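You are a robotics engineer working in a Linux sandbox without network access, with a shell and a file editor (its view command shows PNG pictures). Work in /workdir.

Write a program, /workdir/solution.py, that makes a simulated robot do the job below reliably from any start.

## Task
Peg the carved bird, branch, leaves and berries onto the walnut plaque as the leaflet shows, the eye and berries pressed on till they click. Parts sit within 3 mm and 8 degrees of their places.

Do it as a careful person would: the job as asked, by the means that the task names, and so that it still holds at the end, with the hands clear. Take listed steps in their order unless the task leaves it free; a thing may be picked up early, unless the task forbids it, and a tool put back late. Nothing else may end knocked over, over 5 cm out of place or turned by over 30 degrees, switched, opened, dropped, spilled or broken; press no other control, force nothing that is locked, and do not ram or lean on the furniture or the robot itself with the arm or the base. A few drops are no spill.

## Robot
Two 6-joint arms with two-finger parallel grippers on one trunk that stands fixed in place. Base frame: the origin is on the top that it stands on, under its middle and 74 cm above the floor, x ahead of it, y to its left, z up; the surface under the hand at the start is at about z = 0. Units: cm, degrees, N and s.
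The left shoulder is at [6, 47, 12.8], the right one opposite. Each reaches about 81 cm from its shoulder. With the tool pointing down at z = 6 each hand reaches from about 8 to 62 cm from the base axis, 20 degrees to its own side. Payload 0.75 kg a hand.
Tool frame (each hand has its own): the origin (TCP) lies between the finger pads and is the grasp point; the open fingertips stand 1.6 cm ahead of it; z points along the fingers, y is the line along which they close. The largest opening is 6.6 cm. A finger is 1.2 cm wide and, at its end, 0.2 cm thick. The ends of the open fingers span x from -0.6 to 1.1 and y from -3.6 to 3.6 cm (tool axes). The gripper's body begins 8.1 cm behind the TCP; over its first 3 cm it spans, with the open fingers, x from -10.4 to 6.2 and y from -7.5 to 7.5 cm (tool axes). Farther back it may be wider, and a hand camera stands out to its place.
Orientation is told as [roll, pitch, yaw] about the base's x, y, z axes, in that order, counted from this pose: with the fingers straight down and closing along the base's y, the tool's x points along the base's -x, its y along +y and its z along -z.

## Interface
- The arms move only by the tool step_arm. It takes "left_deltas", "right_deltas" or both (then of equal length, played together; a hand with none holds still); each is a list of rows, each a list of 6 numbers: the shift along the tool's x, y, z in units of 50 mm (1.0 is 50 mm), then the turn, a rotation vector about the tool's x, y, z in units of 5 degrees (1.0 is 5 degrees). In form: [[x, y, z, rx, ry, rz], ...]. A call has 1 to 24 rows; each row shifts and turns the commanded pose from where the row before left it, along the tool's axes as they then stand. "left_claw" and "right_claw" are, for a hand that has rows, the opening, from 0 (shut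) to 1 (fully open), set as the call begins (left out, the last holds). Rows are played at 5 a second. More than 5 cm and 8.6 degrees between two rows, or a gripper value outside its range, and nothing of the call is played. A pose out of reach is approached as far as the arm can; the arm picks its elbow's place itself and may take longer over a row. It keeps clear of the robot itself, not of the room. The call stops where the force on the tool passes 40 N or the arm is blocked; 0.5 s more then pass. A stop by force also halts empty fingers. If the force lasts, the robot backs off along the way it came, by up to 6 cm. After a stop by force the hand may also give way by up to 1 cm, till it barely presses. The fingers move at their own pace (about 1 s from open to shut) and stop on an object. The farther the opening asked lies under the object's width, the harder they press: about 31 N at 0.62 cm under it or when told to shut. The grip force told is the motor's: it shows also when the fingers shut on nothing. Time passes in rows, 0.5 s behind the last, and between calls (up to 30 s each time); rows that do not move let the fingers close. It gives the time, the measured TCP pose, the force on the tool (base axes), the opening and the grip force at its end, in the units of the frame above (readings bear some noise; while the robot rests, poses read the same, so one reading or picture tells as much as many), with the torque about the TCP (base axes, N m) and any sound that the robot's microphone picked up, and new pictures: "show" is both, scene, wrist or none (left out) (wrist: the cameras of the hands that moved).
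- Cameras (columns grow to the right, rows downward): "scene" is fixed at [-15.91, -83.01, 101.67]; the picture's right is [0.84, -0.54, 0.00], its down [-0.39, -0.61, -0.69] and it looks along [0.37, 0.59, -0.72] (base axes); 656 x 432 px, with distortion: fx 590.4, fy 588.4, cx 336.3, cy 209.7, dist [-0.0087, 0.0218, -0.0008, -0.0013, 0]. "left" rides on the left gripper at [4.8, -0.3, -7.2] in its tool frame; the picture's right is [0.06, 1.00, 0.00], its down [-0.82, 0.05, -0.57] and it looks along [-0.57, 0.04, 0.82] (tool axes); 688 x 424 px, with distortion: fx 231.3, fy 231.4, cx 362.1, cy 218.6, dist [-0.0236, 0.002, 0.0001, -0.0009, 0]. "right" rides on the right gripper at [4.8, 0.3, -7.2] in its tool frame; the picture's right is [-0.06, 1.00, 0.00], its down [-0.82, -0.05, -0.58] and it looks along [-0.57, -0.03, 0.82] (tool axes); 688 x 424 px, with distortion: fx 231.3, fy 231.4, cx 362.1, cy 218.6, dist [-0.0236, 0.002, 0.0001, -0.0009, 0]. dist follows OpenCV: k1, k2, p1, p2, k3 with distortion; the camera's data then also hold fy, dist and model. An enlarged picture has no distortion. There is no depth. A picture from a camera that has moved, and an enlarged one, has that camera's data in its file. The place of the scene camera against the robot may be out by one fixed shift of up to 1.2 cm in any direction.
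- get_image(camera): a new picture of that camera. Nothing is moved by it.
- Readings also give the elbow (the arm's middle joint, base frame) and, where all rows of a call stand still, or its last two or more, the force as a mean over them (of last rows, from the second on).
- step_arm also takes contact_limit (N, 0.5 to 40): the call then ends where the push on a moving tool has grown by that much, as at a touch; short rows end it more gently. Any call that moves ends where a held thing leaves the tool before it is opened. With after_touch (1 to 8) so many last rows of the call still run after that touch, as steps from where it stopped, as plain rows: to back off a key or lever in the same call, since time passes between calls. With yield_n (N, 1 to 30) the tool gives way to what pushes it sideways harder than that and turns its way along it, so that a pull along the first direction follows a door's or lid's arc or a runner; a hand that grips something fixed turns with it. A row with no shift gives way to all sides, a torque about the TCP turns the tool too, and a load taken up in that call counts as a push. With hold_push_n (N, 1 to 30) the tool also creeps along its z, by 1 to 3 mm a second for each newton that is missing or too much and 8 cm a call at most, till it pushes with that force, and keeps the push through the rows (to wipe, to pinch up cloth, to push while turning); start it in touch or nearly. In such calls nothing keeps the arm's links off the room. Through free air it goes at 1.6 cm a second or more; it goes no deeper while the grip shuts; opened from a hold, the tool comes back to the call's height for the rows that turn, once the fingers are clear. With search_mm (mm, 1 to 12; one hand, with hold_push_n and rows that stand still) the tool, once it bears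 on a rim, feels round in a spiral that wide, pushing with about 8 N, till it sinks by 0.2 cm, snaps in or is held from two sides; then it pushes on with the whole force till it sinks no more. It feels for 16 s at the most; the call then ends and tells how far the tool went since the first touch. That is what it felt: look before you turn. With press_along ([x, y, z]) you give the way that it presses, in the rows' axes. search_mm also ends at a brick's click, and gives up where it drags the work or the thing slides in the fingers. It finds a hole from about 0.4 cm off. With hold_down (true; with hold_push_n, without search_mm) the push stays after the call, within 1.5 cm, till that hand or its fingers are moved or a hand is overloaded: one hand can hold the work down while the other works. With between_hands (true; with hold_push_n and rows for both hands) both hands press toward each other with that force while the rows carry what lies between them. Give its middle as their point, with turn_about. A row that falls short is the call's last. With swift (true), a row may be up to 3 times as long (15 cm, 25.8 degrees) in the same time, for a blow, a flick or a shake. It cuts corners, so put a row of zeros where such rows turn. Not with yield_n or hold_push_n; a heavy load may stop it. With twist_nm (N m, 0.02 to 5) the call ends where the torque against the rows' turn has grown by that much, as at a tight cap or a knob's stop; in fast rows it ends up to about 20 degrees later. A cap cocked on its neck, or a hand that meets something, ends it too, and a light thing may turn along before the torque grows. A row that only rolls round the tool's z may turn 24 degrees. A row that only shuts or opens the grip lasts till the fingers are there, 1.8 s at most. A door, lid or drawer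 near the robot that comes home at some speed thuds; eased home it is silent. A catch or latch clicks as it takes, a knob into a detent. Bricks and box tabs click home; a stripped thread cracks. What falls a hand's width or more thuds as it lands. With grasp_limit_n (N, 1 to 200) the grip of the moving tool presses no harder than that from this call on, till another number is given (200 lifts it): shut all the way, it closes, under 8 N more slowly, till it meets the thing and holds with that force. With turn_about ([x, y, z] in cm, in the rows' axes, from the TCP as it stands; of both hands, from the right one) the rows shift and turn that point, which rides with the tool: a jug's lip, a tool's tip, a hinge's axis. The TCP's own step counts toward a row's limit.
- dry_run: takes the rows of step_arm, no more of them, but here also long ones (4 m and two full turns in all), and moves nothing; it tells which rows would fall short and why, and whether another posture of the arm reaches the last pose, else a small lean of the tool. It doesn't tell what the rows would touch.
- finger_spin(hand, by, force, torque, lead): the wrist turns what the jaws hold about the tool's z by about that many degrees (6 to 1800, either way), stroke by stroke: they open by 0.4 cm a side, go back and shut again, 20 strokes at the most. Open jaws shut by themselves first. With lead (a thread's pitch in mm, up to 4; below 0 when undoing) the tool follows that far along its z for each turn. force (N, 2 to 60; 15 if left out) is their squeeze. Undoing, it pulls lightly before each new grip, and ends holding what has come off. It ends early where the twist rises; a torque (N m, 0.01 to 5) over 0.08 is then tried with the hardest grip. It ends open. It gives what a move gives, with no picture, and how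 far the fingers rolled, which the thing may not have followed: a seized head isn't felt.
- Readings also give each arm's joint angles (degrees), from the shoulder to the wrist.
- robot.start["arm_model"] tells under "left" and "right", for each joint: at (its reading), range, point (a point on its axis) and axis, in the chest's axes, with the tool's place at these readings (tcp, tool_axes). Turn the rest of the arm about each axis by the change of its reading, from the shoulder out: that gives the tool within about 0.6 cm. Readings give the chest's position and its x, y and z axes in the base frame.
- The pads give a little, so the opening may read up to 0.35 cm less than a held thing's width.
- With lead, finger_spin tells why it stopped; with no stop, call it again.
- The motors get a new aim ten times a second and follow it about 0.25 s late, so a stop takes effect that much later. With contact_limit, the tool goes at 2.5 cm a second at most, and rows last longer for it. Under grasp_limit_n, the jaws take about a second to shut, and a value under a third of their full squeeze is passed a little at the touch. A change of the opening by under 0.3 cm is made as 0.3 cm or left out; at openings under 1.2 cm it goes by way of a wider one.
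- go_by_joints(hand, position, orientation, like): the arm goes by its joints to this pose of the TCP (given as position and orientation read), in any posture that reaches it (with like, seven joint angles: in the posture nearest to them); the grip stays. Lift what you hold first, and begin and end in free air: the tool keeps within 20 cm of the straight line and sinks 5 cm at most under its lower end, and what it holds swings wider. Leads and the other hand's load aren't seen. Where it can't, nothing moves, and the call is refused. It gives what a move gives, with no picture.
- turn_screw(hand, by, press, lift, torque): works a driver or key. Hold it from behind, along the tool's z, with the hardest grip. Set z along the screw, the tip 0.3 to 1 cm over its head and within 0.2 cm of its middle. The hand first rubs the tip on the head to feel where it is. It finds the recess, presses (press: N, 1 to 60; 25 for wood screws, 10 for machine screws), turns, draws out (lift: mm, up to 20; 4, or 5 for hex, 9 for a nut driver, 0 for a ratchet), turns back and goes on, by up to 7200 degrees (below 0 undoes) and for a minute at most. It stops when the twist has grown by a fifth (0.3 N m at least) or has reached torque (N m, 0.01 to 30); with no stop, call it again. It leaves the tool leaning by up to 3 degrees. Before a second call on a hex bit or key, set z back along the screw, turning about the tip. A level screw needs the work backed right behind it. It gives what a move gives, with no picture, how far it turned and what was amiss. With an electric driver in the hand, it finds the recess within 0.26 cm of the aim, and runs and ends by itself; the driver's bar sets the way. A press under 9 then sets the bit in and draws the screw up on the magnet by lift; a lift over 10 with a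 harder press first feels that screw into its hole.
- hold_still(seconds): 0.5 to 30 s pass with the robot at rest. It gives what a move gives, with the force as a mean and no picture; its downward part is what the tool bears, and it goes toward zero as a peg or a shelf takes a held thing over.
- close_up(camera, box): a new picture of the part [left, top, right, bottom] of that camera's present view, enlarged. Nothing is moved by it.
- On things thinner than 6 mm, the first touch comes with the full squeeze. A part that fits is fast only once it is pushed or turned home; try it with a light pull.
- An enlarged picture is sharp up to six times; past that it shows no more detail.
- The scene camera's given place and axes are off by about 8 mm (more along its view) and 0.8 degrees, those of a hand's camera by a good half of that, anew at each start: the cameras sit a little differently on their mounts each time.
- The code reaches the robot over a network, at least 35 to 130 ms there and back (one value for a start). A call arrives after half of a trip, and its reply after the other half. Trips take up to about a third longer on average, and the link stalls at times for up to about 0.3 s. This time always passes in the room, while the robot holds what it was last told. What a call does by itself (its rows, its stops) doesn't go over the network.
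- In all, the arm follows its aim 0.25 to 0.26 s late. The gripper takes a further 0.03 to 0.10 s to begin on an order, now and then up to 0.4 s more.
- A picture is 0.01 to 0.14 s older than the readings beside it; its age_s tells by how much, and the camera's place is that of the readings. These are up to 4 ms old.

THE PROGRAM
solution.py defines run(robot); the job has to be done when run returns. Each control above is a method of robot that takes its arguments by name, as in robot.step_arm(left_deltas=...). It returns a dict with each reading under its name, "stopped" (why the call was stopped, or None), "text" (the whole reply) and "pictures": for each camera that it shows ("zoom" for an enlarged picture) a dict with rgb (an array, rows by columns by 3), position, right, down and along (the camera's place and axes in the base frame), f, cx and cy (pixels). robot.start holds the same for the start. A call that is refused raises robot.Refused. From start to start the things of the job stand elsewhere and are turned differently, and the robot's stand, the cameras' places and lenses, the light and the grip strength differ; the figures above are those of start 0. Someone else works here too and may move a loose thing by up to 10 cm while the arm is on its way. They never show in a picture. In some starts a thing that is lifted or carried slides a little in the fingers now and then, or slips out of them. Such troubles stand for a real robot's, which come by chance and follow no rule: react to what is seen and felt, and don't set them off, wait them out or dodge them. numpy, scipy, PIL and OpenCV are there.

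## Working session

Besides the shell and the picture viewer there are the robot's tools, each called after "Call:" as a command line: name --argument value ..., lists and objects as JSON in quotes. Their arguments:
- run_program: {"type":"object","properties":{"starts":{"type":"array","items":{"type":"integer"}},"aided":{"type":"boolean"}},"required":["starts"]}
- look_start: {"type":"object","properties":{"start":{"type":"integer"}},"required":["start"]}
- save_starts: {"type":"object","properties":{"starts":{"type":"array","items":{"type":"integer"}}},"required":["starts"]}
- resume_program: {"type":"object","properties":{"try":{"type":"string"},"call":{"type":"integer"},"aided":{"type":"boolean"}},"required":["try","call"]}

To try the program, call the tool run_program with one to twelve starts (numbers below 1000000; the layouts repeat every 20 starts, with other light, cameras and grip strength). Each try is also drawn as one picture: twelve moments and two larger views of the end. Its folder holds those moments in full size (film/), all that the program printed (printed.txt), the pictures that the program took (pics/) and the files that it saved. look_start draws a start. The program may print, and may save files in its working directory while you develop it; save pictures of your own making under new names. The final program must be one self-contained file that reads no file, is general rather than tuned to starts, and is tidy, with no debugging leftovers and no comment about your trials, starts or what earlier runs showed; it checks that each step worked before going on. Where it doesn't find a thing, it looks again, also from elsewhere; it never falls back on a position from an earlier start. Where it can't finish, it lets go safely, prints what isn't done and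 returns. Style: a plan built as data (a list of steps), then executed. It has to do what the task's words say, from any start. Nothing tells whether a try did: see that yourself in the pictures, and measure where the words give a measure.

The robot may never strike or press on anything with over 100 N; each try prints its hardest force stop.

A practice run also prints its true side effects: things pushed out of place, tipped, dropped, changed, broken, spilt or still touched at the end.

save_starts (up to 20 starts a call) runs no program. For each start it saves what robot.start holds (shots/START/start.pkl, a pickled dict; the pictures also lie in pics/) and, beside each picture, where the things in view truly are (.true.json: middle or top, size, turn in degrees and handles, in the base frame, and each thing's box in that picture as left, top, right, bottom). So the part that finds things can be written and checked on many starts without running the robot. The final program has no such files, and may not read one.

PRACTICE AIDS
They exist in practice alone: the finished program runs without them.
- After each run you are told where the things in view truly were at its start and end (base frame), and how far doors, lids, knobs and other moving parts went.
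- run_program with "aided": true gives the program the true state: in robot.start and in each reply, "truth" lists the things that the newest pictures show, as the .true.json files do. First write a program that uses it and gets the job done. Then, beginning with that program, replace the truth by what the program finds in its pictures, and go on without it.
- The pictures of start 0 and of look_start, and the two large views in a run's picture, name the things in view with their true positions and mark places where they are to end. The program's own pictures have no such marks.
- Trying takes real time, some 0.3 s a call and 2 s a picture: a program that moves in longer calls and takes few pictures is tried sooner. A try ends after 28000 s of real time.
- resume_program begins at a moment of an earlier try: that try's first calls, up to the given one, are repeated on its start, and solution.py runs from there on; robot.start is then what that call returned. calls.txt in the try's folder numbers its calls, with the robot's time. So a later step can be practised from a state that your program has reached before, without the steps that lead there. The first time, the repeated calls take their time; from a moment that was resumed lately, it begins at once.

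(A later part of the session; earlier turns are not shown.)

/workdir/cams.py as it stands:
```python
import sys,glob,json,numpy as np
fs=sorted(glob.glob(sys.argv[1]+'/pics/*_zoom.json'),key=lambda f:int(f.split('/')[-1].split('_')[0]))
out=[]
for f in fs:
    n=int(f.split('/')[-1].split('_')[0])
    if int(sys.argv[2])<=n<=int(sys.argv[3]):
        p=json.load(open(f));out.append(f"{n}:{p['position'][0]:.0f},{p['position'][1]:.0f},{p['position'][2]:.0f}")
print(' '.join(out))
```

Call:
run_program --starts '[121,122,123,124,125,126,127,128,129,130,131,132]'

```text
start 121: the program ran to its end; ended at 819 s after 754 calls; force stops 0; side effects: none; picture: runs/057_start121/film.png
truly, at the start (base frame, cm): carved branch middle [49.1, 5.8, 2.0], turned 74.0 degrees; carved bird body middle [18.9, 21.7, 2.1], turned -76.0 degrees; carved tail middle [29.1, 37.1, 1.4], turned -112.0 degrees; carved wing middle [36.6, 33.0, 1.9], turned 22.0 degrees; carved leaf middle [20.5, -21.4, 2.0], turned 156.0 degrees; carved leaf middle [16.4, -29.8, 0.8], turned -53.0 degrees; carved leaf middle [17.2, -12.3, 0.8], turned 163.0 degrees; carved leaf middle [30.5, -27.5, 2.0], turned -5.0 degrees; carved leaf middle [47.2, -11.8, 2.0], turned 100.0 degrees; eye bead middle [40.6, 18.3, 1.7], turned -22.0 degrees; wooden berry middle [42.6, -16.4, 2.0], turned 37.0 degrees; wooden berry middle [41.4, -25.6, 2.0], turned 25.0 degrees; wooden berry middle [37.9, -29.9, 2.0], turned 108.0 degrees; walnut plaque middle [32.7, 0.0, 2.6], turned -90.0 degrees; bird plaque project board middle [36.2, 0.0, 1.0], turned -90.0 degrees; duster middle [28.5, -44.2, 1.9], its own corners [[37.2, -44.5, 0.1], [25.9, -50.6, 0.1], [28.7, -39.4, 0.1], [34.9, -42.9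, 3.6]], 17% lying open
truly, at the end (base frame, cm): carved branch middle [28.9, 5.4, 3.8], turned -90.0 degrees; carved bird body middle [35.6, 0.8, 4.2], turned -89.0 degrees; carved tail middle [28.4, -2.4, 3.8], turned -90.0 degrees; carved wing middle [34.2, -0.4, 5.3], turned -90.0 degrees; carved leaf middle [33.8, -9.5, 3.8], turned -80.0 degrees; carved leaf middle [27.8, -9.3, 3.8], turned -124.0 degrees; carved leaf middle [38.2, -6.2, 3.8], turned -40.0 degrees; carved leaf middle [32.8, 8.0, 3.8], turned 71.0 degrees; carved leaf middle [37.8, 8.4, 3.8], turned 41.0 degrees; eye bead middle [39.0, 1.7, 5.1], turned -113.0 degrees; wooden berry middle [25.9, 4.9, 3.8], turned -113.0 degrees; wooden berry middle [34.0, -4.8, 3.8], turned 147.0 degrees; wooden berry middle [30.6, -5.5, 3.8], turned 4.0 degrees; duster middle [28.5, -44.2, 1.9], its own corners [[37.2, -44.5, 0.1], [25.9, -50.6, 0.1], [28.7, -39.4, 0.1], [34.9, -42.9, 3.6]], 17% lying open; walnut plaque middle [32.8, -0.1, 2.6], turned -90.0 degrees; bird plaque project board middle [36.2, 0.0, 1.0], turned -90.0 degrees
All parts are on the plaque.

start 122: the program ran to its end; ended at 862 s after 769 calls; force stops 0; side effects: none; picture: runs/057_start122/film.png
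truly, at the start (base frame, cm): carved branch middle [49.3, 17.9, 2.0], turned 76.0 degrees; carved bird body middle [14.8, 5.6, 1.2], turned 94.0 degrees; carved tail middle [25.9, 29.4, 2.0], turned -44.0 degrees; carved wing middle [51.1, 28.4, 1.9], turned 67.0 degrees; carved leaf middle [15.8, -16.6, 0.8], turned 129.0 degrees; carved leaf middle [25.1, -23.0, 2.0], turned 105.0 degrees; carved leaf middle [16.5, -6.0, 0.8], turned -72.0 degrees; carved leaf middle [26.7, -30.3, 2.0], turned -85.0 degrees; carved leaf middle [49.1, -6.8, 2.0], turned 8.0 degrees; eye bead middle [39.6, 15.7, 1.7], turned -105.0 degrees; wooden berry middle [50.7, -17.2, 2.0], turned -101.0 degrees; wooden berry middle [41.6, -29.5, 2.0], turned -164.0 degrees; wooden berry middle [48.0, -31.2, 2.0], turned -54.0 degrees; walnut plaque middle [32.7, 0.0, 2.6], turned -90.0 degrees; bird plaque project board middle [36.2, 0.0, 1.0], turned -90.0 degrees; leaflet middle [63.5, 0.0, 13.3], turned -90.0 degrees
truly, at the end (base frame, cm): carved branch middle [28.9, 5.5, 3.8], turned -91.0 degrees; carved bird body middle [35.5, 0.8, 4.2], turned -90.0 degrees; carved tail middle [28.2, -2.3, 3.8], turned -90.0 degrees; carved wing middle [34.1, -0.5, 5.3], turned -90.0 degrees; carved leaf middle [33.6, -9.5, 3.8], turned -81.0 degrees; carved leaf middle [38.1, -6.4, 3.8], turned -40.0 degrees; carved leaf middle [27.6, -9.2, 3.8], turned -126.0 degrees; carved leaf middle [32.8, 8.0, 3.8], turned 69.0 degrees; carved leaf middle [37.8, 8.3, 3.8], turned 40.0 degrees; eye bead middle [39.0, 1.6, 5.1], turned 119.0 degrees; wooden berry middle [30.4, -5.4, 3.8], turned 9.0 degrees; wooden berry middle [25.9, 5.0, 3.8], turned 48.0 degrees; wooden berry middle [33.8, -4.8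, 3.8], turned 65.0 degrees; duster middle [28.5, -44.2, 1.9], its own corners [[37.2, -44.5, 0.1], [25.9, -50.6, 0.1], [28.7, -39.4, 0.1], [34.9, -42.9, 3.6]], 17% lying open; walnut plaque middle [32.7, -0.1, 2.6], turned -91.0 degrees; bird plaque project board middle [36.2, 0.0, 1.0], turned -90.0 degrees
Setback with the berry 3: the fingertips cannot get at the part.
All parts are on the plaque.

start 123: the program ran to its end; ended at 939 s after 874 calls; force stops 0; side effects: none; picture: runs/057_start123/film.png
truly, at the start (base frame, cm): carved branch middle [47.3, -1.5, 2.0], turned -110.0 degrees; carved bird body middle [16.0, 19.7, 1.8], turned 101.0 degrees; carved tail middle [20.7, 31.5, 2.0], turned 124.0 degrees; carved wing middle [47.9, 26.5, 1.9], turned 162.0 degrees; carved leaf middle [17.5, -8.0, 0.8], turned 64.0 degrees; carved leaf middle [16.6, -20.9, 0.8], turned -66.0 degrees; carved leaf middle [26.1, -17.2, 2.0], turned -85.0 degrees; carved leaf middle [17.2, -26.8, 0.8], turned -169.0 degrees; carved leaf middle [38.8, -20.3, 2.0], turned 43.0 degrees; eye bead middle [51.1, 13.7, 1.7], turned 39.0 degrees; wooden berry middle [43.5, -15.4, 2.0], turned -32.0 degrees; wooden berry middle [37.5, -26.0, 2.0], turned -139.0 degrees; wooden berry middle [38.5, -30.2, 2.0], turned -112.0 degrees; walnut plaque middle [32.7, 0.0, 2.6], turned -90.0 degrees; bird plaque project board middle [36.2, 0.0, 1.0], turned -90.0 degrees; duster middle [28.5, -44.2, 1.9], its own corners [[37.2, -44.5, 0.1], [25.9, -50.6, 0.1], [28.7, -39.4, 0.1], [35.0, -42.8, 3.6]], 17% lying open
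truly, at the end (base frame, cm): carved branch middle [28.9, 5.6, 3.8], turned -90.0 degrees; carved bird body middle [35.5, 1.0, 4.2], turned -90.0 degrees; carved tail middle [28.3, -2.2, 3.8], turned -89.0 degrees; carved wing middle [34.1, -0.2, 5.3], turned -90.0 degrees; carved leaf middle [33.7, -9.4, 3.8], turned -81.0 degrees; carved leaf middle [27.7, -9.2, 3.8], turned -125.0 degrees; carved leaf middle [38.1, -6.2, 3.8], turned -40.0 degrees; carved leaf middle [32.7, 8.1, 3.8], turned 71.0 degrees; carved leaf middle [37.7, 8.5, 3.8], turned 40.0 degrees; eye bead middle [39.0, 1.8, 5.1], turned -69.0 degrees; wooden berry middle [25.9, 5.1, 3.8], turned -77.0 degrees; wooden berry middle [33.9, -4.6, 3.8], turned -22.0 degrees; wooden berry middle [30.5, -5.3, 3.8], turned 145.0 degrees; duster middle [28.5, -44.2, 1.9], its own corners [[37.2, -44.5, 0.1], [25.9, -50.6, 0.1], [28.7, -39.4, 0.1], [35.0, -42.8, 3.6]], 17% lying open; walnut plaque middle [32.7, 0.1, 2.6], turned -90.0 degrees; bird plaque project board middle [36.2, 0.0, 1.0], turned -90.0 degrees
Setback with the leaf 5: the part has slid too far in the fingers.
All parts are on the plaque.

start 124: the program ran to its end; ended at 834 s after 762 calls; force stops 0; side effects: none; picture: runs/057_start124/film.png
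truly, at the start (base frame, cm): carved branch middle [47.4, 1.0, 2.0], turned -98.0 degrees; carved bird body middle [16.1, 16.6, 1.2], turned 140.0 degrees; carved tail middle [20.7, 29.3, 2.0], turned -72.0 degrees; carved wing middle [48.2, 25.0, 1.9], turned 45.0 degrees; carved leaf middle [21.9, -16.5, 2.0], turned -169.0 degrees; carved leaf middle [18.8, -7.7, 1.5], turned 13.0 degrees; carved leaf middle [29.2, -20.9, 2.0], turned 154.0 degrees; carved leaf middle [22.9, -30.5, 2.0], turned -59.0 degrees; carved leaf middle [46.5, -12.5, 2.0], turned -31.0 degrees; eye bead middle [42.0, 17.4, 1.7], turned -170.0 degrees; wooden berry middle [35.7, -21.1, 2.0], turned -1.0 degrees; wooden berry middle [41.6, -28.6, 2.0], turned -157.0 degrees; wooden berry middle [33.2, -27.3, 2.0], turned -58.0 degrees; walnut plaque middle [32.7, 0.0, 2.6], turned -90.0 degrees; bird plaque project board middle [36.2, 0.0, 1.0], turned -90.0 degrees; duster middle [28.5, -44.2, 1.9], its own corners [[37.2, -44.5, 0.1], [25.9, -50.6, 0.1], [28.7, -39.4, 0.1], [34.9, -42.9, 3.6]], 17% lying open
truly, at the end (base frame, cm): carved branch middle [28.9, 5.5, 3.8], turned -90.0 degrees; carved bird body middle [35.6, 0.9, 4.2], turned -90.0 degrees; carved tail middle [28.3, -2.4, 3.8], turned -90.0 degrees; carved wing middle [34.1, -0.4, 5.3], turned -90.0 degrees; carved leaf middle [38.2, -6.2, 3.8], turned -40.0 degrees; carved leaf middle [27.8, -9.3, 3.8], turned -125.0 degrees; carved leaf middle [33.8, -9.5, 3.8], turned -80.0 degrees; carved leaf middle [32.7, 8.0, 3.8], turned 70.0 degrees; carved leaf middle [37.7, 8.4, 3.8], turned 40.0 degrees; eye bead middle [39.1, 1.7, 5.1], turned 92.0 degrees; wooden berry middle [25.9, 5.0, 3.8], turned 14.0 degrees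; wooden berry middle [30.6, -5.4, 3.8], turned -110.0 degrees; wooden berry middle [34.0, -4.7, 3.8], turned 60.0 degrees; duster middle [28.5, -44.2, 1.9], its own corners [[37.2, -44.5, 0.1], [25.9, -50.6, 0.1], [28.7, -39.4, 0.1], [34.9, -42.9, 3.6]], 17% lying open; walnut plaque middle [32.8, 0.0, 2.6], turned -90.0 degrees; bird plaque project board middle [36.2, 0.0, 1.0], turned -90.0 degrees
All parts are on the plaque.

start 125: the program ran to its end; ended at 936 s after 788 calls; force stops 0; side effects: none; picture: runs/057_start125/film.png
truly, at the start (base frame, cm): carved branch middle [49.1, -0.3, 2.0], turned 88.0 degrees; carved bird body middle [18.7, 19.3, 1.9], turned -9.0 degrees; carved tail middle [28.1, 27.1, 2.0], turned 126.0 degrees; carved wing middle [41.4, 32.1, 1.9], turned -92.0 degrees; carved leaf middle [25.0, -29.0, 2.0], turned -71.0 degrees; carved leaf middle [31.0, -17.4, 2.0], turned -56.0 degrees; carved leaf middle [18.6, -6.7, 0.8], turned -96.0 degrees; carved leaf middle [16.5, -30.6, 0.8], turned -64.0 degrees; carved leaf middle [37.8, -15.7, 2.0], turned 175.0 degrees; eye bead middle [43.3, 15.8, 1.7], turned 81.0 degrees; wooden berry middle [50.2, -16.8, 2.0], turned -52.0 degrees; wooden berry middle [36.5, -27.1, 2.0], turned 16.0 degrees; wooden berry middle [33.1, -32.9, 2.0], turned -79.0 degrees; walnut plaque middle [32.7, 0.0, 2.6], turned -90.0 degrees; bird plaque project board middle [36.2, 0.0, 1.0], turned -90.0 degrees; leaflet middle [63.5, 0.0, 13.3], turned -90.0 degrees
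truly, at the end (base frame, cm): carved branch middle [29.0, 5.6, 3.8], turned -90.0 degrees; carved bird body middle [35.6, 0.9, 4.2], turned -89.0 degrees; carved tail middle [28.4, -2.3, 3.8], turned -90.0 degrees; carved wing middle [34.2, -0.3, 5.3], turned -90.0 degrees; carved leaf middle [37.8, 8.5, 3.8], turned 40.0 degrees; carved leaf middle [32.8, 8.1, 3.8], turned 70.0 degrees; carved leaf middle [27.8, -9.2, 3.8], turned -125.0 degrees; carved leaf middle [33.8, -9.4, 3.8], turned -81.0 degrees; carved leaf middle [38.2, -6.2, 3.8], turned -41.0 degrees; eye bead middle [39.1, 1.8, 5.1], turned 5.0 degrees; wooden berry middle [34.0, -4.6, 3.8], turned -99.0 degrees; wooden berry middle [26.0, 5.1, 3.8], turned 29.0 degrees; wooden berry middle [30.6, -5.3, 3.8], turned -61.0 degrees; duster middle [28.5, -44.2, 1.9], its own corners [[37.2, -44.5, 0.1], [25.9, -50.6, 0.1], [28.7, -39.4, 0.1], [34.9, -42.9, 3.6]], 17% lying open; walnut plaque middle [32.8, 0.1, 2.6], turned -90.0 degrees; bird plaque project board middle [36.2, 0.0, 1.0], turned -90.0 degrees
Setback with the branch: the part was not seen clearly from the hand.
All parts are on the plaque.

start 126: the program ran to its end; ended at 805 s after 762 calls; force stops 0; side effects: none; picture: runs/057_start126/film.png
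truly, at the start (base frame, cm): carved branch middle [47.5, 3.2, 2.0], turned -104.0 degrees; carved bird body middle [26.3, 19.8, 2.4], turned 165.0 degrees; carved tail middle [31.4, 31.2, 2.0], turned 177.0 degrees; carved wing middle [45.3, 25.6, 1.9], turned -168.0 degrees; carved leaf middle [16.1, -32.4, 0.8], turned 177.0 degrees; carved leaf middle [28.9, -31.4, 2.0], turned -98.0 degrees; carved leaf middle [18.7, -16.4, 1.5], turned -15.0 degrees; carved leaf middle [17.3, -26.8, 0.8], turned -99.0 degrees; carved leaf middle [48.9, -6.2, 2.0], turned -155.0 degrees; eye bead middle [37.5, 21.3, 1.7], turned 175.0 degrees; wooden berry middle [47.0, -11.4, 2.0], turned -103.0 degrees; wooden berry middle [48.3, -23.4, 2.0], turned -117.0 degrees; wooden berry middle [39.4, -25.1, 2.0], turned 54.0 degrees; walnut plaque middle [32.7, 0.0, 2.6], turned -90.0 degrees; bird plaque project board middle [36.2, 0.0, 1.0], turned -90.0 degrees; leaflet middle [63.5, 0.0, 13.3], turned -90.0 degrees
truly, at the end (base frame, cm): carved branch middle [28.8, 5.6, 3.8], turned -90.0 degrees; carved bird body middle [35.5, 1.0, 4.2], turned -90.0 degrees; carved tail middle [28.2, -2.2, 3.8], turned -90.0 degrees; carved wing middle [34.0, -0.2, 5.3], turned -90.0 degrees; carved leaf middle [38.0, -6.1, 3.8], turned -40.0 degrees; carved leaf middle [37.7, 8.5, 3.8], turned 40.0 degrees; carved leaf middle [27.6, -9.1, 3.8], turned -125.0 degrees; carved leaf middle [33.7, -9.3, 3.8], turned -80.0 degrees; carved leaf middle [32.7, 8.2, 3.8], turned 69.0 degrees; eye bead middle [39.0, 1.8, 5.1], turned 87.0 degrees; wooden berry middle [30.4, -5.3, 3.8], turned -60.0 degrees; wooden berry middle [33.8, -4.6, 3.8], turned -60.0 degrees; wooden berry middle [25.9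, 5.1, 3.8], turned 68.0 degrees; duster middle [28.5, -44.2, 1.9], its own corners [[37.2, -44.5, 0.1], [25.9, -50.6, 0.1], [28.7, -39.4, 0.1], [35.0, -42.8, 3.6]], 17% lying open; walnut plaque middle [32.7, 0.1, 2.6], turned -90.0 degrees; bird plaque project board middle [36.2, 0.0, 1.0], turned -90.0 degrees
All parts are on the plaque.

start 127: the program ran to its end; ended at 959 s after 882 calls; force stops 0; side effects: none; picture: runs/057_start127/film.png
truly, at the start (base frame, cm): carved branch middle [48.1, 3.6, 2.0], turned -120.0 degrees; carved bird body middle [15.7, 3.5, 1.7], turned -149.0 degrees; carved tail middle [25.8, 33.6, 2.0], turned 4.0 degrees; carved wing middle [37.6, 25.7, 1.9], turned 8.0 degrees; carved leaf middle [15.0, -28.8, 0.8], turned 132.0 degrees; carved leaf middle [23.0, -29.7, 2.0], turned -121.0 degrees; carved leaf middle [28.7, -22.1, 2.0], turned -27.0 degrees; carved leaf middle [20.9, -17.1, 2.0], turned 132.0 degrees; carved leaf middle [37.7, -20.5, 2.0], turned -85.0 degrees; eye bead middle [50.7, 17.3, 1.7], turned -13.0 degrees; wooden berry middle [48.1, -15.7, 2.0], turned 150.0 degrees; wooden berry middle [56.6, -27.2, 0.8], turned -68.0 degrees; wooden berry middle [50.3, -34.9, 2.0], turned -172.0 degrees; walnut plaque middle [32.7, 0.0, 2.6], turned -90.0 degrees; bird plaque project board middle [36.2, 0.0, 1.0], turned -90.0 degrees; leaflet middle [63.5, 0.0, 13.3], turned -90.0 degrees
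truly, at the end (base frame, cm): carved branch middle [28.9, 5.5, 3.8], turned -89.0 degrees; carved bird body middle [35.6, 1.0, 4.2], turned -89.0 degrees; carved tail middle [28.3, -2.3, 3.8], turned -89.0 degrees; carved wing middle [34.1, -0.3, 5.3], turned -89.0 degrees; carved leaf middle [33.9, -9.3, 3.8], turned -79.0 degrees; carved leaf middle [37.7, 8.5, 3.8], turned 41.0 degrees; carved leaf middle [32.7, 8.1, 3.8], turned 71.0 degrees; carved leaf middle [27.8, -9.2, 3.8], turned -123.0 degrees; carved leaf middle [38.2, -6.1, 3.8], turned -40.0 degrees; eye bead middle [39.0, 1.9, 5.1], turned -94.0 degrees; wooden berry middle [25.9, 5.0, 3.8], turned -83.0 degrees; wooden berry middle [34.0, -4.6, 3.8], turned -16.0 degrees; wooden berry middle [30.6, -5.3, 3.8], turned 82.0 degrees; duster middle [28.5, -44.2, 1.9], its own corners [[37.2, -44.5, 0.1], [25.9, -50.6, 0.1], [28.7, -39.4, 0.1], [34.9, -42.8, 3.7]], 17% lying open; yellow plug middle [11.5, -65.3, 0.7], turned -90.0 degrees; walnut plaque middle [32.8, 0.1, 2.6], turned -90.0 degrees
Setback with the berry 3: a pose is out of reach.
All parts are on the plaque.

start 128: the program ran to its end; ended at 873 s after 822 calls; force stops 0; side effects: none; picture: runs/057_start128/film.png
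truly, at the start (base frame, cm): carved branch middle [48.9, -3.4, 2.0], turned -82.0 degrees; carved bird body middle [22.2, 22.8, 2.4], turned -17.0 degrees; carved tail middle [30.1, 37.0, 1.7], turned -20.0 degrees; carved wing middle [42.1, 35.3, 1.9], turned -152.0 degrees; carved leaf middle [15.4, -28.8, 0.8], turned -64.0 degrees; carved leaf middle [25.4, -32.2, 2.0], turned 13.0 degrees; carved leaf middle [22.9, -18.0, 2.0], turned -155.0 degrees; carved leaf middle [17.2, -8.0, 0.8], turned 112.0 degrees; carved leaf middle [34.4, -17.0, 2.0], turned -85.0 degrees; eye bead middle [44.8, 19.6, 1.7], turned -90.0 degrees; wooden berry middle [42.7, -19.8, 2.0], turned -135.0 degrees; wooden berry middle [32.8, -26.3, 2.0], turned 155.0 degrees; walnut plaque middle [32.7, 0.0, 2.6], turned -90.0 degrees; bird plaque project board middle [36.2, 0.0, 1.0], turned -90.0 degrees; leaflet middle [63.6, -5.8, 13.3], turned -90.0 degrees; duster middle [28.5, -44.2, 1.9], its own corners [[37.2, -44.5, 0.1], [25.9, -50.6, 0.1], [28.7, -39.4, 0.1], [34.9, -42.8, 3.6]], 17% lying open
truly, at the end (base frame, cm): carved branch middle [28.7, 5.5, 3.8], turned -90.0 degrees; carved bird body middle [35.4, 0.9, 4.2], turned -90.0 degrees; carved tail middle [28.2, -2.4, 3.8], turned -90.0 degrees; carved wing middle [34.0, -0.4, 5.3], turned -91.0 degrees; carved leaf middle [27.6, -9.3, 3.8], turned -125.0 degrees; carved leaf middle [32.6, 8.0, 3.8], turned 72.0 degrees; carved leaf middle [33.7, -9.4, 3.8], turned -80.0 degrees; carved leaf middle [38.1, -6.3, 3.8], turned -40.0 degrees; carved leaf middle [37.6, 8.4, 3.8], turned 40.0 degrees; eye bead middle [38.9, 1.7, 5.1], turned -158.0 degrees; wooden berry middle [25.8, 5.0, 3.8], turned -118.0 degrees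; wooden berry middle [30.4, -5.4, 3.8], turned 99.0 degrees; wooden berry middle [33.8, -4.7, 3.8], turned -84.0 degrees; duster middle [28.5, -44.2, 1.9], its own corners [[37.2, -44.5, 0.1], [25.9, -50.6, 0.1], [28.7, -39.4, 0.1], [34.9, -42.8, 3.6]], 17% lying open; yellow plug middle [11.5, -65.3, 0.7], turned -90.0 degrees; walnut plaque middle [32.6, 0.0, 2.6], turned -90.0 degrees
All parts are on the plaque.

start 129: the program ran to its end; ended at 967 s after 855 calls; force stops 0; side effects: none; picture: runs/057_start129/film.png
truly, at the start (base frame, cm): carved branch middle [47.4, 1.1, 2.0], turned -98.0 degrees; carved bird body middle [27.3, 21.3, 2.4], turned -107.0 degrees; carved tail middle [17.7, 31.6, 0.8], turned 27.0 degrees; carved wing middle [49.4, 22.3, 1.9], turned -61.0 degrees; carved leaf middle [18.0, -4.8, 1.4], turned 33.0 degrees; carved leaf middle [15.4, -15.7, 0.8], turned -125.0 degrees; carved leaf middle [24.9, -30.4, 2.0], turned -84.0 degrees; carved leaf middle [24.7, -17.4, 2.0], turned -130.0 degrees; carved leaf middle [39.7, -17.7, 2.0], turned -117.0 degrees; eye bead middle [37.4, 16.7, 1.7], turned 13.0 degrees; wooden berry middle [45.6, -11.2, 2.0], turned -138.0 degrees; wooden berry middle [42.1, -34.9, 2.0], turned -116.0 degrees; wooden berry middle [50.5, -29.3, 2.0], turned -30.0 degrees; walnut plaque middle [32.7, 0.0, 2.6], turned -90.0 degrees; bird plaque project board middle [36.2, 0.0, 1.0], turned -90.0 degrees; leaflet middle [64.1, 0.9, 13.3], turned -91.0 degrees
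truly, at the end (base frame, cm): carved branch middle [28.9, 5.6, 3.8], turned -89.0 degrees; carved bird body middle [35.6, 1.0, 4.2], turned -90.0 degrees; carved tail middle [28.3, -2.3, 3.8], turned -90.0 degrees; carved wing middle [34.1, -0.2, 5.3], turned -90.0 degrees; carved leaf middle [27.8, -9.2, 3.8], turned -125.0 degrees; carved leaf middle [33.8, -9.4, 3.8], turned -79.0 degrees; carved leaf middle [38.2, -6.1, 3.8], turned -40.0 degrees; carved leaf middle [37.7, 8.5, 3.8], turned 40.0 degrees; carved leaf middle [32.7, 8.1, 3.8], turned 70.0 degrees; eye bead middle [39.0, 1.8, 5.1], turned -93.0 degrees; wooden berry middle [30.6, -5.3, 3.8], turned -62.0 degrees; wooden berry middle [34.0, -4.6, 3.8], turned 80.0 degrees; duster middle [28.5, -44.2, 1.9], its own corners [[37.2, -44.5, 0.1], [25.9, -50.6, 0.1], [28.7, -39.4, 0.1], [35.0, -42.8, 3.6]], 17% lying open; yellow plug middle [11.5, -65.3, 0.7], turned -90.0 degrees; walnut plaque middle [32.7, 0.1, 2.6], turned -90.0 degrees; bird plaque project board middle [36.2, 0.0, 1.0], turned -90.0 degrees
Setback with the tail: the part was not seen clearly from the hand.
All parts are on the plaque.

start 130: the program ran to its end; ended at 917 s after 893 calls; force stops 0; side effects: none; picture: runs/057_start130/film.png
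truly, at the start (base frame, cm): carved branch middle [47.8, 1.9, 2.0], turned 75.0 degrees; carved bird body middle [30.2, 21.3, 2.4], turned -84.0 degrees; carved tail middle [20.5, 26.2, 2.0], turned -156.0 degrees; carved wing middle [46.1, 29.8, 1.9], turned 2.0 degrees; carved leaf middle [30.2, -21.0, 2.0], turned 139.0 degrees; carved leaf middle [20.5, -17.0, 2.0], turned 123.0 degrees; carved leaf middle [18.5, -10.3, 0.8], turned 130.0 degrees; carved leaf middle [18.7, -24.0, 0.8], turned -66.0 degrees; carved leaf middle [41.9, -19.5, 2.0], turned -30.0 degrees; eye bead middle [48.5, -7.2, 1.7], turned 41.0 degrees; wooden berry middle [46.8, -19.0, 2.0], turned -94.0 degrees; wooden berry middle [49.3, -30.7, 2.0], turned 169.0 degrees; wooden berry middle [37.6, -33.4, 2.0], turned -136.0 degrees; walnut plaque middle [32.7, 0.0, 2.6], turned -90.0 degrees; bird plaque project board middle [36.2, 0.0, 1.0], turned -90.0 degrees; leaflet middle [64.1, -2.2, 13.3], turned -91.0 degrees
truly, at the end (base frame, cm): carved branch middle [29.0, 5.6, 3.8], turned -90.0 degrees; carved bird body middle [35.6, 1.0, 4.2], turned -90.0 degrees; carved tail middle [28.4, -2.3, 3.8], turned -90.0 degrees; carved wing middle [34.2, -0.3, 5.3], turned -90.0 degrees; carved leaf middle [32.8, 8.1, 3.8], turned 70.0 degrees; carved leaf middle [38.3, -6.1, 3.8], turned -40.0 degrees; carved leaf middle [33.9, -9.3, 3.8], turned -80.0 degrees; carved leaf middle [27.8, -9.1, 3.8], turned -125.0 degrees; carved leaf middle [37.8, 8.5, 3.8], turned 40.0 degrees; eye bead middle [39.1, 1.8, 5.1], turned -6.0 degrees; wooden berry middle [26.0, 5.1, 3.8], turned 66.0 degrees; wooden berry middle [30.7, -5.3, 3.8], turned 68.0 degrees; wooden berry middle [34.1, -4.6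, 3.8], turned -24.0 degrees; duster middle [28.5, -44.2, 1.9], its own corners [[37.2, -44.5, 0.1], [25.9, -50.6, 0.1], [28.7, -39.4, 0.1], [34.9, -42.9, 3.6]], 17% lying open; yellow plug middle [11.5, -65.3, 0.7], turned -90.0 degrees; walnut plaque middle [32.8, 0.1, 2.6], turned -90.0 degrees
Setback with the tail: the part has slid too far in the fingers.
All parts are on the plaque.

start 131: the program ran to its end; ended at 941 s after 856 calls; force stops 0; side effects: none; picture: runs/057_start131/film.png
truly, at the start (base frame, cm): carved branch middle [47.6, 18.6, 2.0], turned 78.0 degrees; carved bird body middle [15.6, 8.2, 1.2], turned 99.0 degrees; carved tail middle [23.7, 29.3, 2.0], turned -46.0 degrees; carved wing middle [47.6, 29.9, 1.9], turned -54.0 degrees; carved leaf middle [18.3, -7.8, 0.8], turned -84.0 degrees; carved leaf middle [30.3, -30.1, 2.0], turned -11.0 degrees; carved leaf middle [16.6, -31.2, 0.8], turned -154.0 degrees; carved leaf middle [18.5, -19.8, 0.8], turned -67.0 degrees; carved leaf middle [32.5, -19.2, 2.0], turned -85.0 degrees; eye bead middle [50.6, 1.3, 1.7], turned -67.0 degrees; wooden berry middle [49.6, -18.9, 2.0], turned 177.0 degrees; wooden berry middle [43.5, -35.8, 2.0], turned 79.0 degrees; wooden berry middle [39.8, -24.6, 2.0], turned -37.0 degrees; walnut plaque middle [32.7, 0.0, 2.6], turned -90.0 degrees; bird plaque project board middle [36.2, 0.0, 1.0], turned -90.0 degrees; leaflet middle [63.6, 1.7, 13.3], turned -90.0 degrees
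truly, at the end (base frame, cm): carved branch middle [28.8, 5.6, 3.8], turned -90.0 degrees; carved bird body middle [35.5, 0.9, 4.2], turned -89.0 degrees; carved tail middle [28.2, -2.3, 3.8], turned -90.0 degrees; carved wing middle [34.1, -0.3, 5.3], turned -90.0 degrees; carved leaf middle [33.7, -9.4, 3.8], turned -80.0 degrees; carved leaf middle [37.7, 8.5, 3.8], turned 40.0 degrees; carved leaf middle [38.1, -6.2, 3.8], turned -40.0 degrees; carved leaf middle [27.6, -9.2, 3.8], turned -126.0 degrees; carved leaf middle [32.7, 8.0, 3.8], turned 70.0 degrees; eye bead middle [38.9, 1.8, 5.1], turned -21.0 degrees; wooden berry middle [33.8, -4.7, 3.8], turned 147.0 degrees; wooden berry middle [30.4, -5.4, 3.8], turned 121.0 degrees; wooden berry middle [25.9, 5.0, 3.8], turned -2.0 degrees; duster middle [28.5, -44.2, 1.9], its own corners [[37.2, -44.5, 0.1], [25.9, -50.6, 0.1], [28.7, -39.4, 0.1], [35.0, -42.8, 3.6]], 17% lying open; walnut plaque middle [32.6, 0.0, 2.6], turned -90.0 degrees; bird plaque project board middle [36.2, 0.0, 1.0], turned -90.0 degrees
All parts are on the plaque.

start 132: the program ran to its end; ended at 917 s after 863 calls; force stops 0; side effects: none; picture: runs/057_start132/film.png
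truly, at the start (base frame, cm): carved branch middle [49.1, -19.2, 2.0], turned -85.0 degrees; carved bird body middle [28.0, 21.4, 2.4], turned -171.0 degrees; carved tail middle [30.7, 31.8, 2.0], turned -15.0 degrees; carved wing middle [47.7, 35.1, 1.9], turned -13.0 degrees; carved leaf middle [18.8, -9.3, 0.8], turned -85.0 degrees; carved leaf middle [24.7, -29.5, 2.0], turned -98.0 degrees; carved leaf middle [15.8, -24.2, 0.8], turned 50.0 degrees; carved leaf middle [23.7, -17.3, 2.0], turned -121.0 degrees; carved leaf middle [32.8, -20.8, 2.0], turned 28.0 degrees; eye bead middle [38.1, 19.0, 1.7], turned 167.0 degrees; wooden berry middle [47.0, -6.6, 2.0], turned -108.0 degrees; wooden berry middle [45.6, -33.1, 2.0], turned -56.0 degrees; wooden berry middle [33.0, -26.8, 2.0], turned 85.0 degrees; walnut plaque middle [32.7, 0.0, 2.6], turned -90.0 degrees; bird plaque project board middle [36.2, 0.0, 1.0], turned -90.0 degrees; duster middle [28.5, -44.2, 1.9], its own corners [[37.2, -44.5, 0.1], [25.9, -50.6, 0.1], [28.7, -39.4, 0.1], [34.9, -42.9, 3.6]], 17% lying open
truly, at the end (base frame, cm): carved branch middle [28.7, 5.5, 4.4], turned -91.0 degrees; carved bird body middle [35.3, 0.9, 4.4], turned -90.0 degrees; carved tail middle [28.0, -2.3, 4.3], turned -91.0 degrees; carved wing middle [34.0, -0.4, 5.6], turned -90.0 degrees; carved leaf middle [27.4, -9.1, 4.4], turned -126.0 degrees; carved leaf middle [37.9, -6.3, 3.9], turned -40.0 degrees; carved leaf middle [33.4, -9.4, 4.1], turned -81.0 degrees; carved leaf middle [32.6, 8.0, 4.2], turned 69.0 degrees; carved leaf middle [37.6, 8.3, 3.9], turned 39.0 degrees; eye bead middle [38.8, 1.7, 5.2], turned 76.0 degrees; wooden berry middle [33.6, -4.7, 4.2], turned -25.0 degrees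; wooden berry middle [30.2, -5.4, 4.3], turned -11.0 degrees; wooden berry middle [25.8, 5.1, 4.5], turned -80.0 degrees; duster middle [28.5, -44.2, 1.9], its own corners [[37.2, -44.5, 0.1], [25.9, -50.6, 0.1], [28.7, -39.4, 0.1], [34.9, -42.9, 3.6]], 17% lying open; walnut plaque middle [32.4, 0.0, 3.0], turned -91.0 degrees; bird plaque project board middle [36.2, 0.0, 1.0], turned -90.0 degrees
All parts are on the plaque.
```

View /workdir/runs/057_start132/film.png

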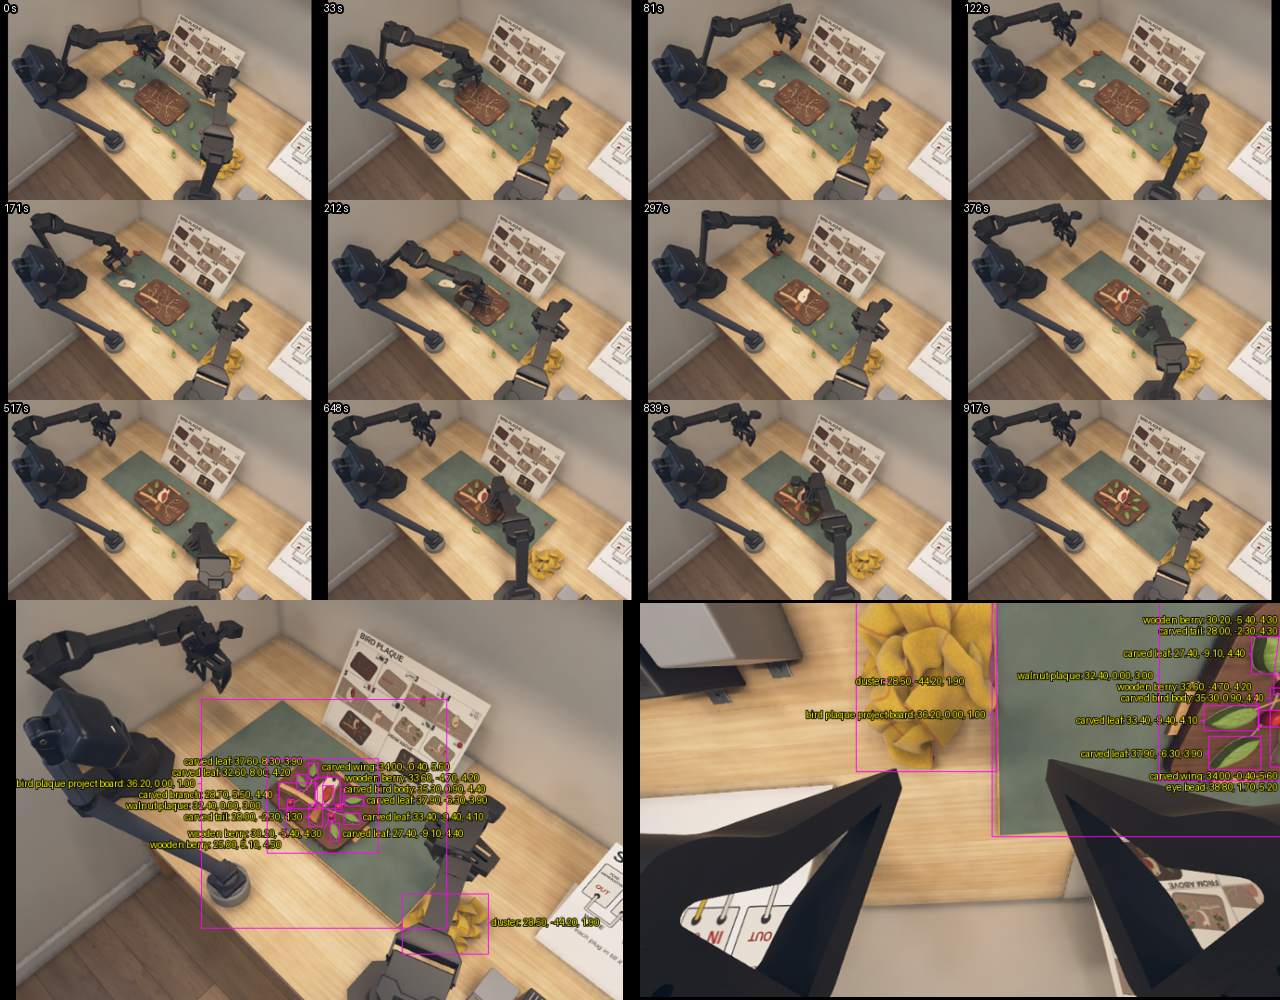

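```bash
cd /workdir; cmp solution.py final_v5.py && echo same; cat meas.py; python cams.py runs/057_start132 80 2000
```

```text
same
"""meas.py rundir picture... : each part's offset from its place, from a try's own picture"""
from dev import *
import json
def mark(*a): pass
for n in sys.argv[2:]:
    p=json.load(open(f'{sys.argv[1]}/pics/{int(n):03d}_zoom.json'));p['rgb']=cv2.imread(f'{sys.argv[1]}/pics/{int(n):03d}_zoom.png')[...,::-1]
    v=View(p);v.camera=v.read;b=Bench(PLQ)
    for s in PLAN: b.placed[s.name]=Part(s.kind,b.place_of(s))
    v.hidden=(v.rgb.max(2)<70).astype(np.uint8);v.hidden=grown(cv2.morphologyEx(v.hidden,cv2.MORPH_OPEN,np.ones((25,25))),4)
    _,rough=search_plaque(v,PLQ[:2,3],18,np.radians(np.arange(-102,-77,2)))
    T,_,sh0=fit_plaque(v,inv(v.camera)@rough,pose_weight(2,6*DEG));T,sh=fit_assembly(v,T,b.placed)
    px=v.project(apply(T,np.array([[17,y,-1.8] for y in range(-8,9)]+[[-17,y,-1.8] for y in range(-8,9)],float)));t=sample(v.tones,px)[v.shows(px)];v.mat=np.median(t,0)
    print(n,'plaque share',round(sh,2))
    for s in PLAN:
        due=T@b.place_of(s);seen,sc=follow_part(v,s.kind,due,LEVEL,LEANING);e=twist(inv(due)@seen)
        if sc>.4: print('  ',s.name,round(sc,2),np.round(e[:3]*10,1),'mm',round(e[5]/DEG,1),'deg')
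95:51,-30,7 97:30,-6,10 98:30,-6,10 100:30,-6,9 101:30,-6,9 123:30,-6,11 124:30,-6,11 127:31,31,19 130:30,36,14 147:30,36,13 149:33,-0,15 150:33,-0,15 152:33,-0,13 153:33,-0,13 173:32,-1,14 174:32,-1,14 201:33,-0,14 202:33,-0,14 238:32,-0,15 239:32,-0,15 241:27,22,22 243:25,26,14 256:25,26,13 258:30,-1,15 259:30,-1,15 261:30,-1,14 262:30,-1,14 277:31,-2,16 278:31,-2,16 280:49,35,19 283:46,39,13 300:46,39,12 303:38,2,16 304:38,2,16 306:38,2,15 307:38,2,15 323:38,2,17 324:38,2,17 327:37,20,16 329:32,19,13 342:33,19,12 345:39,7,15 346:39,7,15 348:39,7,14 349:39,7,14 360:33,-21,18 364:34,-20,15 382:34,-20,14 385:39,9,16 386:39,9,16 388:39,9,15 389:39,9,15 407:39,9,16 408:39,9,16 411:23,-18,19 413:21,-21,14 432:21,-21,13 434:31,-22,13 445:26,-21,19 449:20,-21,12 466:20,-21,11 468:30,3,13 469:30,3,13 471:30,3,12 472:30,3,12 489:30,3,13 490:30,3,13 492:25,-30,19 494:26,-25,14 507:26,-25,13 509:35,-3,15 510:35,-3,15 512:35,-3,14 513:35,-3,14 538:35,-3,15 539:35,-3,15 541:16,-25,18 544:22,-30,8 557:22,-30,7 560:26,-22,14 568:27,-25,20 570:27,-34,9 585:27,-34,7 588:25,-22,14 600:27,-24,19 602:23,-26,14 619:22,-26,13 622:33,-5,15 623:33,-5,15 625:33,-5,14 626:33,-5,14 646:33,-5,15 647:33,-5,15 649:19,-10,17 651:12,-10,11 669:12,-10,10 671:26,-28,11 682:27,-21,19 684:31,-22,14 704:31,-22,13 706:25,-13,15 707:25,-13,15 709:25,-13,14 710:25,-13,14 725:25,-13,14 726:25,-13,14 760:25,-13,16 761:25,-13,16 763:33,-27,17 765:29,-26,13 777:28,-27,13 780:30,7,15 781:30,7,15 783:30,7,14 785:30,7,14 804:47,-6,17 806:42,-9,12 820:42,-9,11 822:36,-10,14 823:36,-10,14 826:36,-10,13 827:36,-10,13 846:46,-33,17 848:39,-33,12 861:38,-33,11 863:25,-10,13 864:25,-10,13 866:25,-10,12 867:25,-10,12 887:33,-0,23 888:33,-0,23 890:33,-0,24 891:33,-0,24 893:33,-0,24 894:33,-0,24 896:33,-0,24 897:33,-0,24 899:33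,-0,24 900:33,-0,24 902:33,-0,24 903:33,-0,24 905:33,-0,24 906:33,-0,24 908:33,-0,24 909:33,-0,24 911:33,-0,24 912:33,-0,24
```

```bash
cd /workdir && cmp solution.py final_v5.py && ls runs | tail -15 && cat meas.py && cat cams.py && cat mm.py && cat runs/057_start132/printed.txt
```

```text
057_start126
057_start127
057_start128
057_start129
057_start130
057_start131
057_start132
900_start0
900_start1
900_start13
900_start16
900_start2
900_start34
900_start7
900_start9
"""meas.py rundir picture... : each part's offset from its place, from a try's own picture"""
from dev import *
import json
def mark(*a): pass
for n in sys.argv[2:]:
    p=json.load(open(f'{sys.argv[1]}/pics/{int(n):03d}_zoom.json'));p['rgb']=cv2.imread(f'{sys.argv[1]}/pics/{int(n):03d}_zoom.png')[...,::-1]
    v=View(p);v.camera=v.read;b=Bench(PLQ)
    for s in PLAN: b.placed[s.name]=Part(s.kind,b.place_of(s))
    v.hidden=(v.rgb.max(2)<70).astype(np.uint8);v.hidden=grown(cv2.morphologyEx(v.hidden,cv2.MORPH_OPEN,np.ones((25,25))),4)
    _,rough=search_plaque(v,PLQ[:2,3],18,np.radians(np.arange(-102,-77,2)))
    T,_,sh0=fit_plaque(v,inv(v.camera)@rough,pose_weight(2,6*DEG));T,sh=fit_assembly(v,T,b.placed)
    px=v.project(apply(T,np.array([[17,y,-1.8] for y in range(-8,9)]+[[-17,y,-1.8] for y in range(-8,9)],float)));t=sample(v.tones,px)[v.shows(px)];v.mat=np.median(t,0)
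    print(n,'plaque share',round(sh,2))
    for s in PLAN:
        due=T@b.place_of(s);seen,sc=follow_part(v,s.kind,due,LEVEL,LEANING);e=twist(inv(due)@seen)
        if sc>.4: print('  ',s.name,round(sc,2),np.round(e[:3]*10,1),'mm',round(e[5]/DEG,1),'deg')
import sys,glob,json,numpy as np
fs=sorted(glob.glob(sys.argv[1]+'/pics/*_zoom.json'),key=lambda f:int(f.split('/')[-1].split('_')[0]))
out=[]
for f in fs:
    n=int(f.split('/')[-1].split('_')[0])
    if int(sys.argv[2])<=n<=int(sys.argv[3]):
        p=json.load(open(f));out.append(f"{n}:{p['position'][0]:.0f},{p['position'][1]:.0f},{p['position'][2]:.0f}")
print(' '.join(out))
"""mm.py rundir n... : montage of a try's own pictures"""
import sys,cv2,numpy as np
ims=[]
for n in sys.argv[2:]:
    im=cv2.imread(f'{sys.argv[1]}/pics/{int(n):03d}_zoom.png');im=cv2.resize(im,(460,284),interpolation=cv2.INTER_AREA);cv2.putText(im,n,(4,24),0,.8,(255,255,255),2);ims.append(im)
while len(ims)%3: ims.append(ims[0]*0)
cv2.imwrite('/workdir/pics/m.png',np.vstack([np.hstack(ims[i:i+3]) for i in range(0,len(ims),3)]))
All parts are on the plaque.
```

```bash
cd /workdir && python cams.py runs/057_start129 800 2000 | tail -40; ls runs/057_start132; ls runs/057_start132/film
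```

```text
800:36,-8,12 804:36,-8,15 805:36,-8,15 809:29,-4,16 828:42,-35,17 830:35,-35,12 849:35,-35,11 851:25,-10,13 852:25,-10,13 854:26,-10,12 855:26,-10,12 881:33,-0,24 882:33,-0,24 884:33,-0,24 885:33,-0,24 887:33,-0,25 888:33,-0,25 890:33,-0,24 891:33,-0,24 893:33,-0,24 894:33,-0,24 896:33,-0,24 897:33,-0,24 899:33,-0,24 900:33,-0,24 902:33,-0,24 903:33,-0,24 905:33,-0,24 906:33,-0,24
calls.txt
film
film.png
pics
printed.txt
solution.py
00_0s.png
01_33s.png
02_81s.png
03_122s.png
04_171s.png
05_212s.png
06_297s.png
07_376s.png
08_517s.png
09_648s.png
10_839s.png
11_917s.png
```

```bash
cd /workdir && python meas.py runs/057_start129 881 896 905; python mm.py runs/057_start129 854 855 881 893 902 906
```

```text
881 plaque share 0.89
   branch 0.78 [0.6 1.2 3. ] mm -0.3 deg
   tail 0.95 [-0.7  0.1  1.4] mm 0.1 deg
   body 0.9 [-0.1 -0.1 -0.7] mm -0.2 deg
   wing 1.0 [-0.1  0.1 -1.8] mm 0.1 deg
   eye 0.89 [-0.1  0.9 -2.7] mm 0.0 deg
   leaf 1 0.84 [-1.  -0.1  2. ] mm -1.1 deg
   leaf 2 0.86 [-1.3 -0.7  3.2] mm -0.5 deg
   leaf 3 0.95 [-3.4  0.4  7.5] mm 0.3 deg
   leaf 4 0.88 [-3.3 -0.   5.6] mm -0.4 deg
   leaf 5 0.87 [-0.5  0.1  0.9] mm -0.4 deg
   berry 2 0.96 [ 0.8 -0.2 -3.7] mm -0.1 deg
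   berry 3 0.98 [ 0.9 -0.8 -2.5] mm 0.3 deg
896 plaque share 0.87
   branch 0.92 [1.1 0.9 6.6] mm 0.6 deg
   tail 0.95 [-0.7  0.1  1. ] mm 0.0 deg
   body 0.91 [-0.1 -0.1 -0.5] mm -0.2 deg
   wing 1.0 [-0.1  0.2 -1.8] mm 0.2 deg
   eye 0.91 [-0.3  1.7 -5. ] mm -0.8 deg
   leaf 1 0.84 [-1.  -0.1  2.1] mm -1.0 deg
   leaf 2 0.84 [-1.4 -0.7  3.5] mm -0.4 deg
   leaf 3 0.97 [-3.5  0.3  7.4] mm 0.3 deg
   leaf 4 0.89 [-3.2 -0.1  5.7] mm -0.5 deg
   leaf 5 0.87 [-0.2  0.1  0.3] mm -0.4 deg
   berry 2 0.98 [ 0.6 -0.3 -2.1] mm -0.2 deg
   berry 3 0.98 [ 0.8 -0.6 -2.1] mm 0.3 deg
905 plaque share 0.87
   branch 0.81 [-0.3  0.8  3.8] mm -1.1 deg
   tail 0.89 [-1.2 -0.1  2. ] mm 0.0 deg
   body 0.9 [-0.   0.  -0.6] mm -0.2 deg
   wing 1.0 [ 0.   0.3 -2. ] mm 0.1 deg
   eye 0.85 [ 0.1  0.8 -2.7] mm -0.1 deg
   leaf 1 0.79 [-1.  -0.2  2.3] mm -1.2 deg
   leaf 2 0.84 [-1.3 -0.6  3.2] mm -0.4 deg
   leaf 3 0.93 [-3.4  0.4  6.1] mm -0.1 deg
   leaf 4 0.91 [-3.4 -0.2  5.9] mm 1.6 deg
   leaf 5 0.71 [-0.3  0.1  0.2] mm -0.4 deg
   berry 2 0.96 [ 0.6 -0.2 -2. ] mm -0.3 deg
   berry 3 0.95 [ 0.8 -0.7 -2.5] mm 0.2 deg
```

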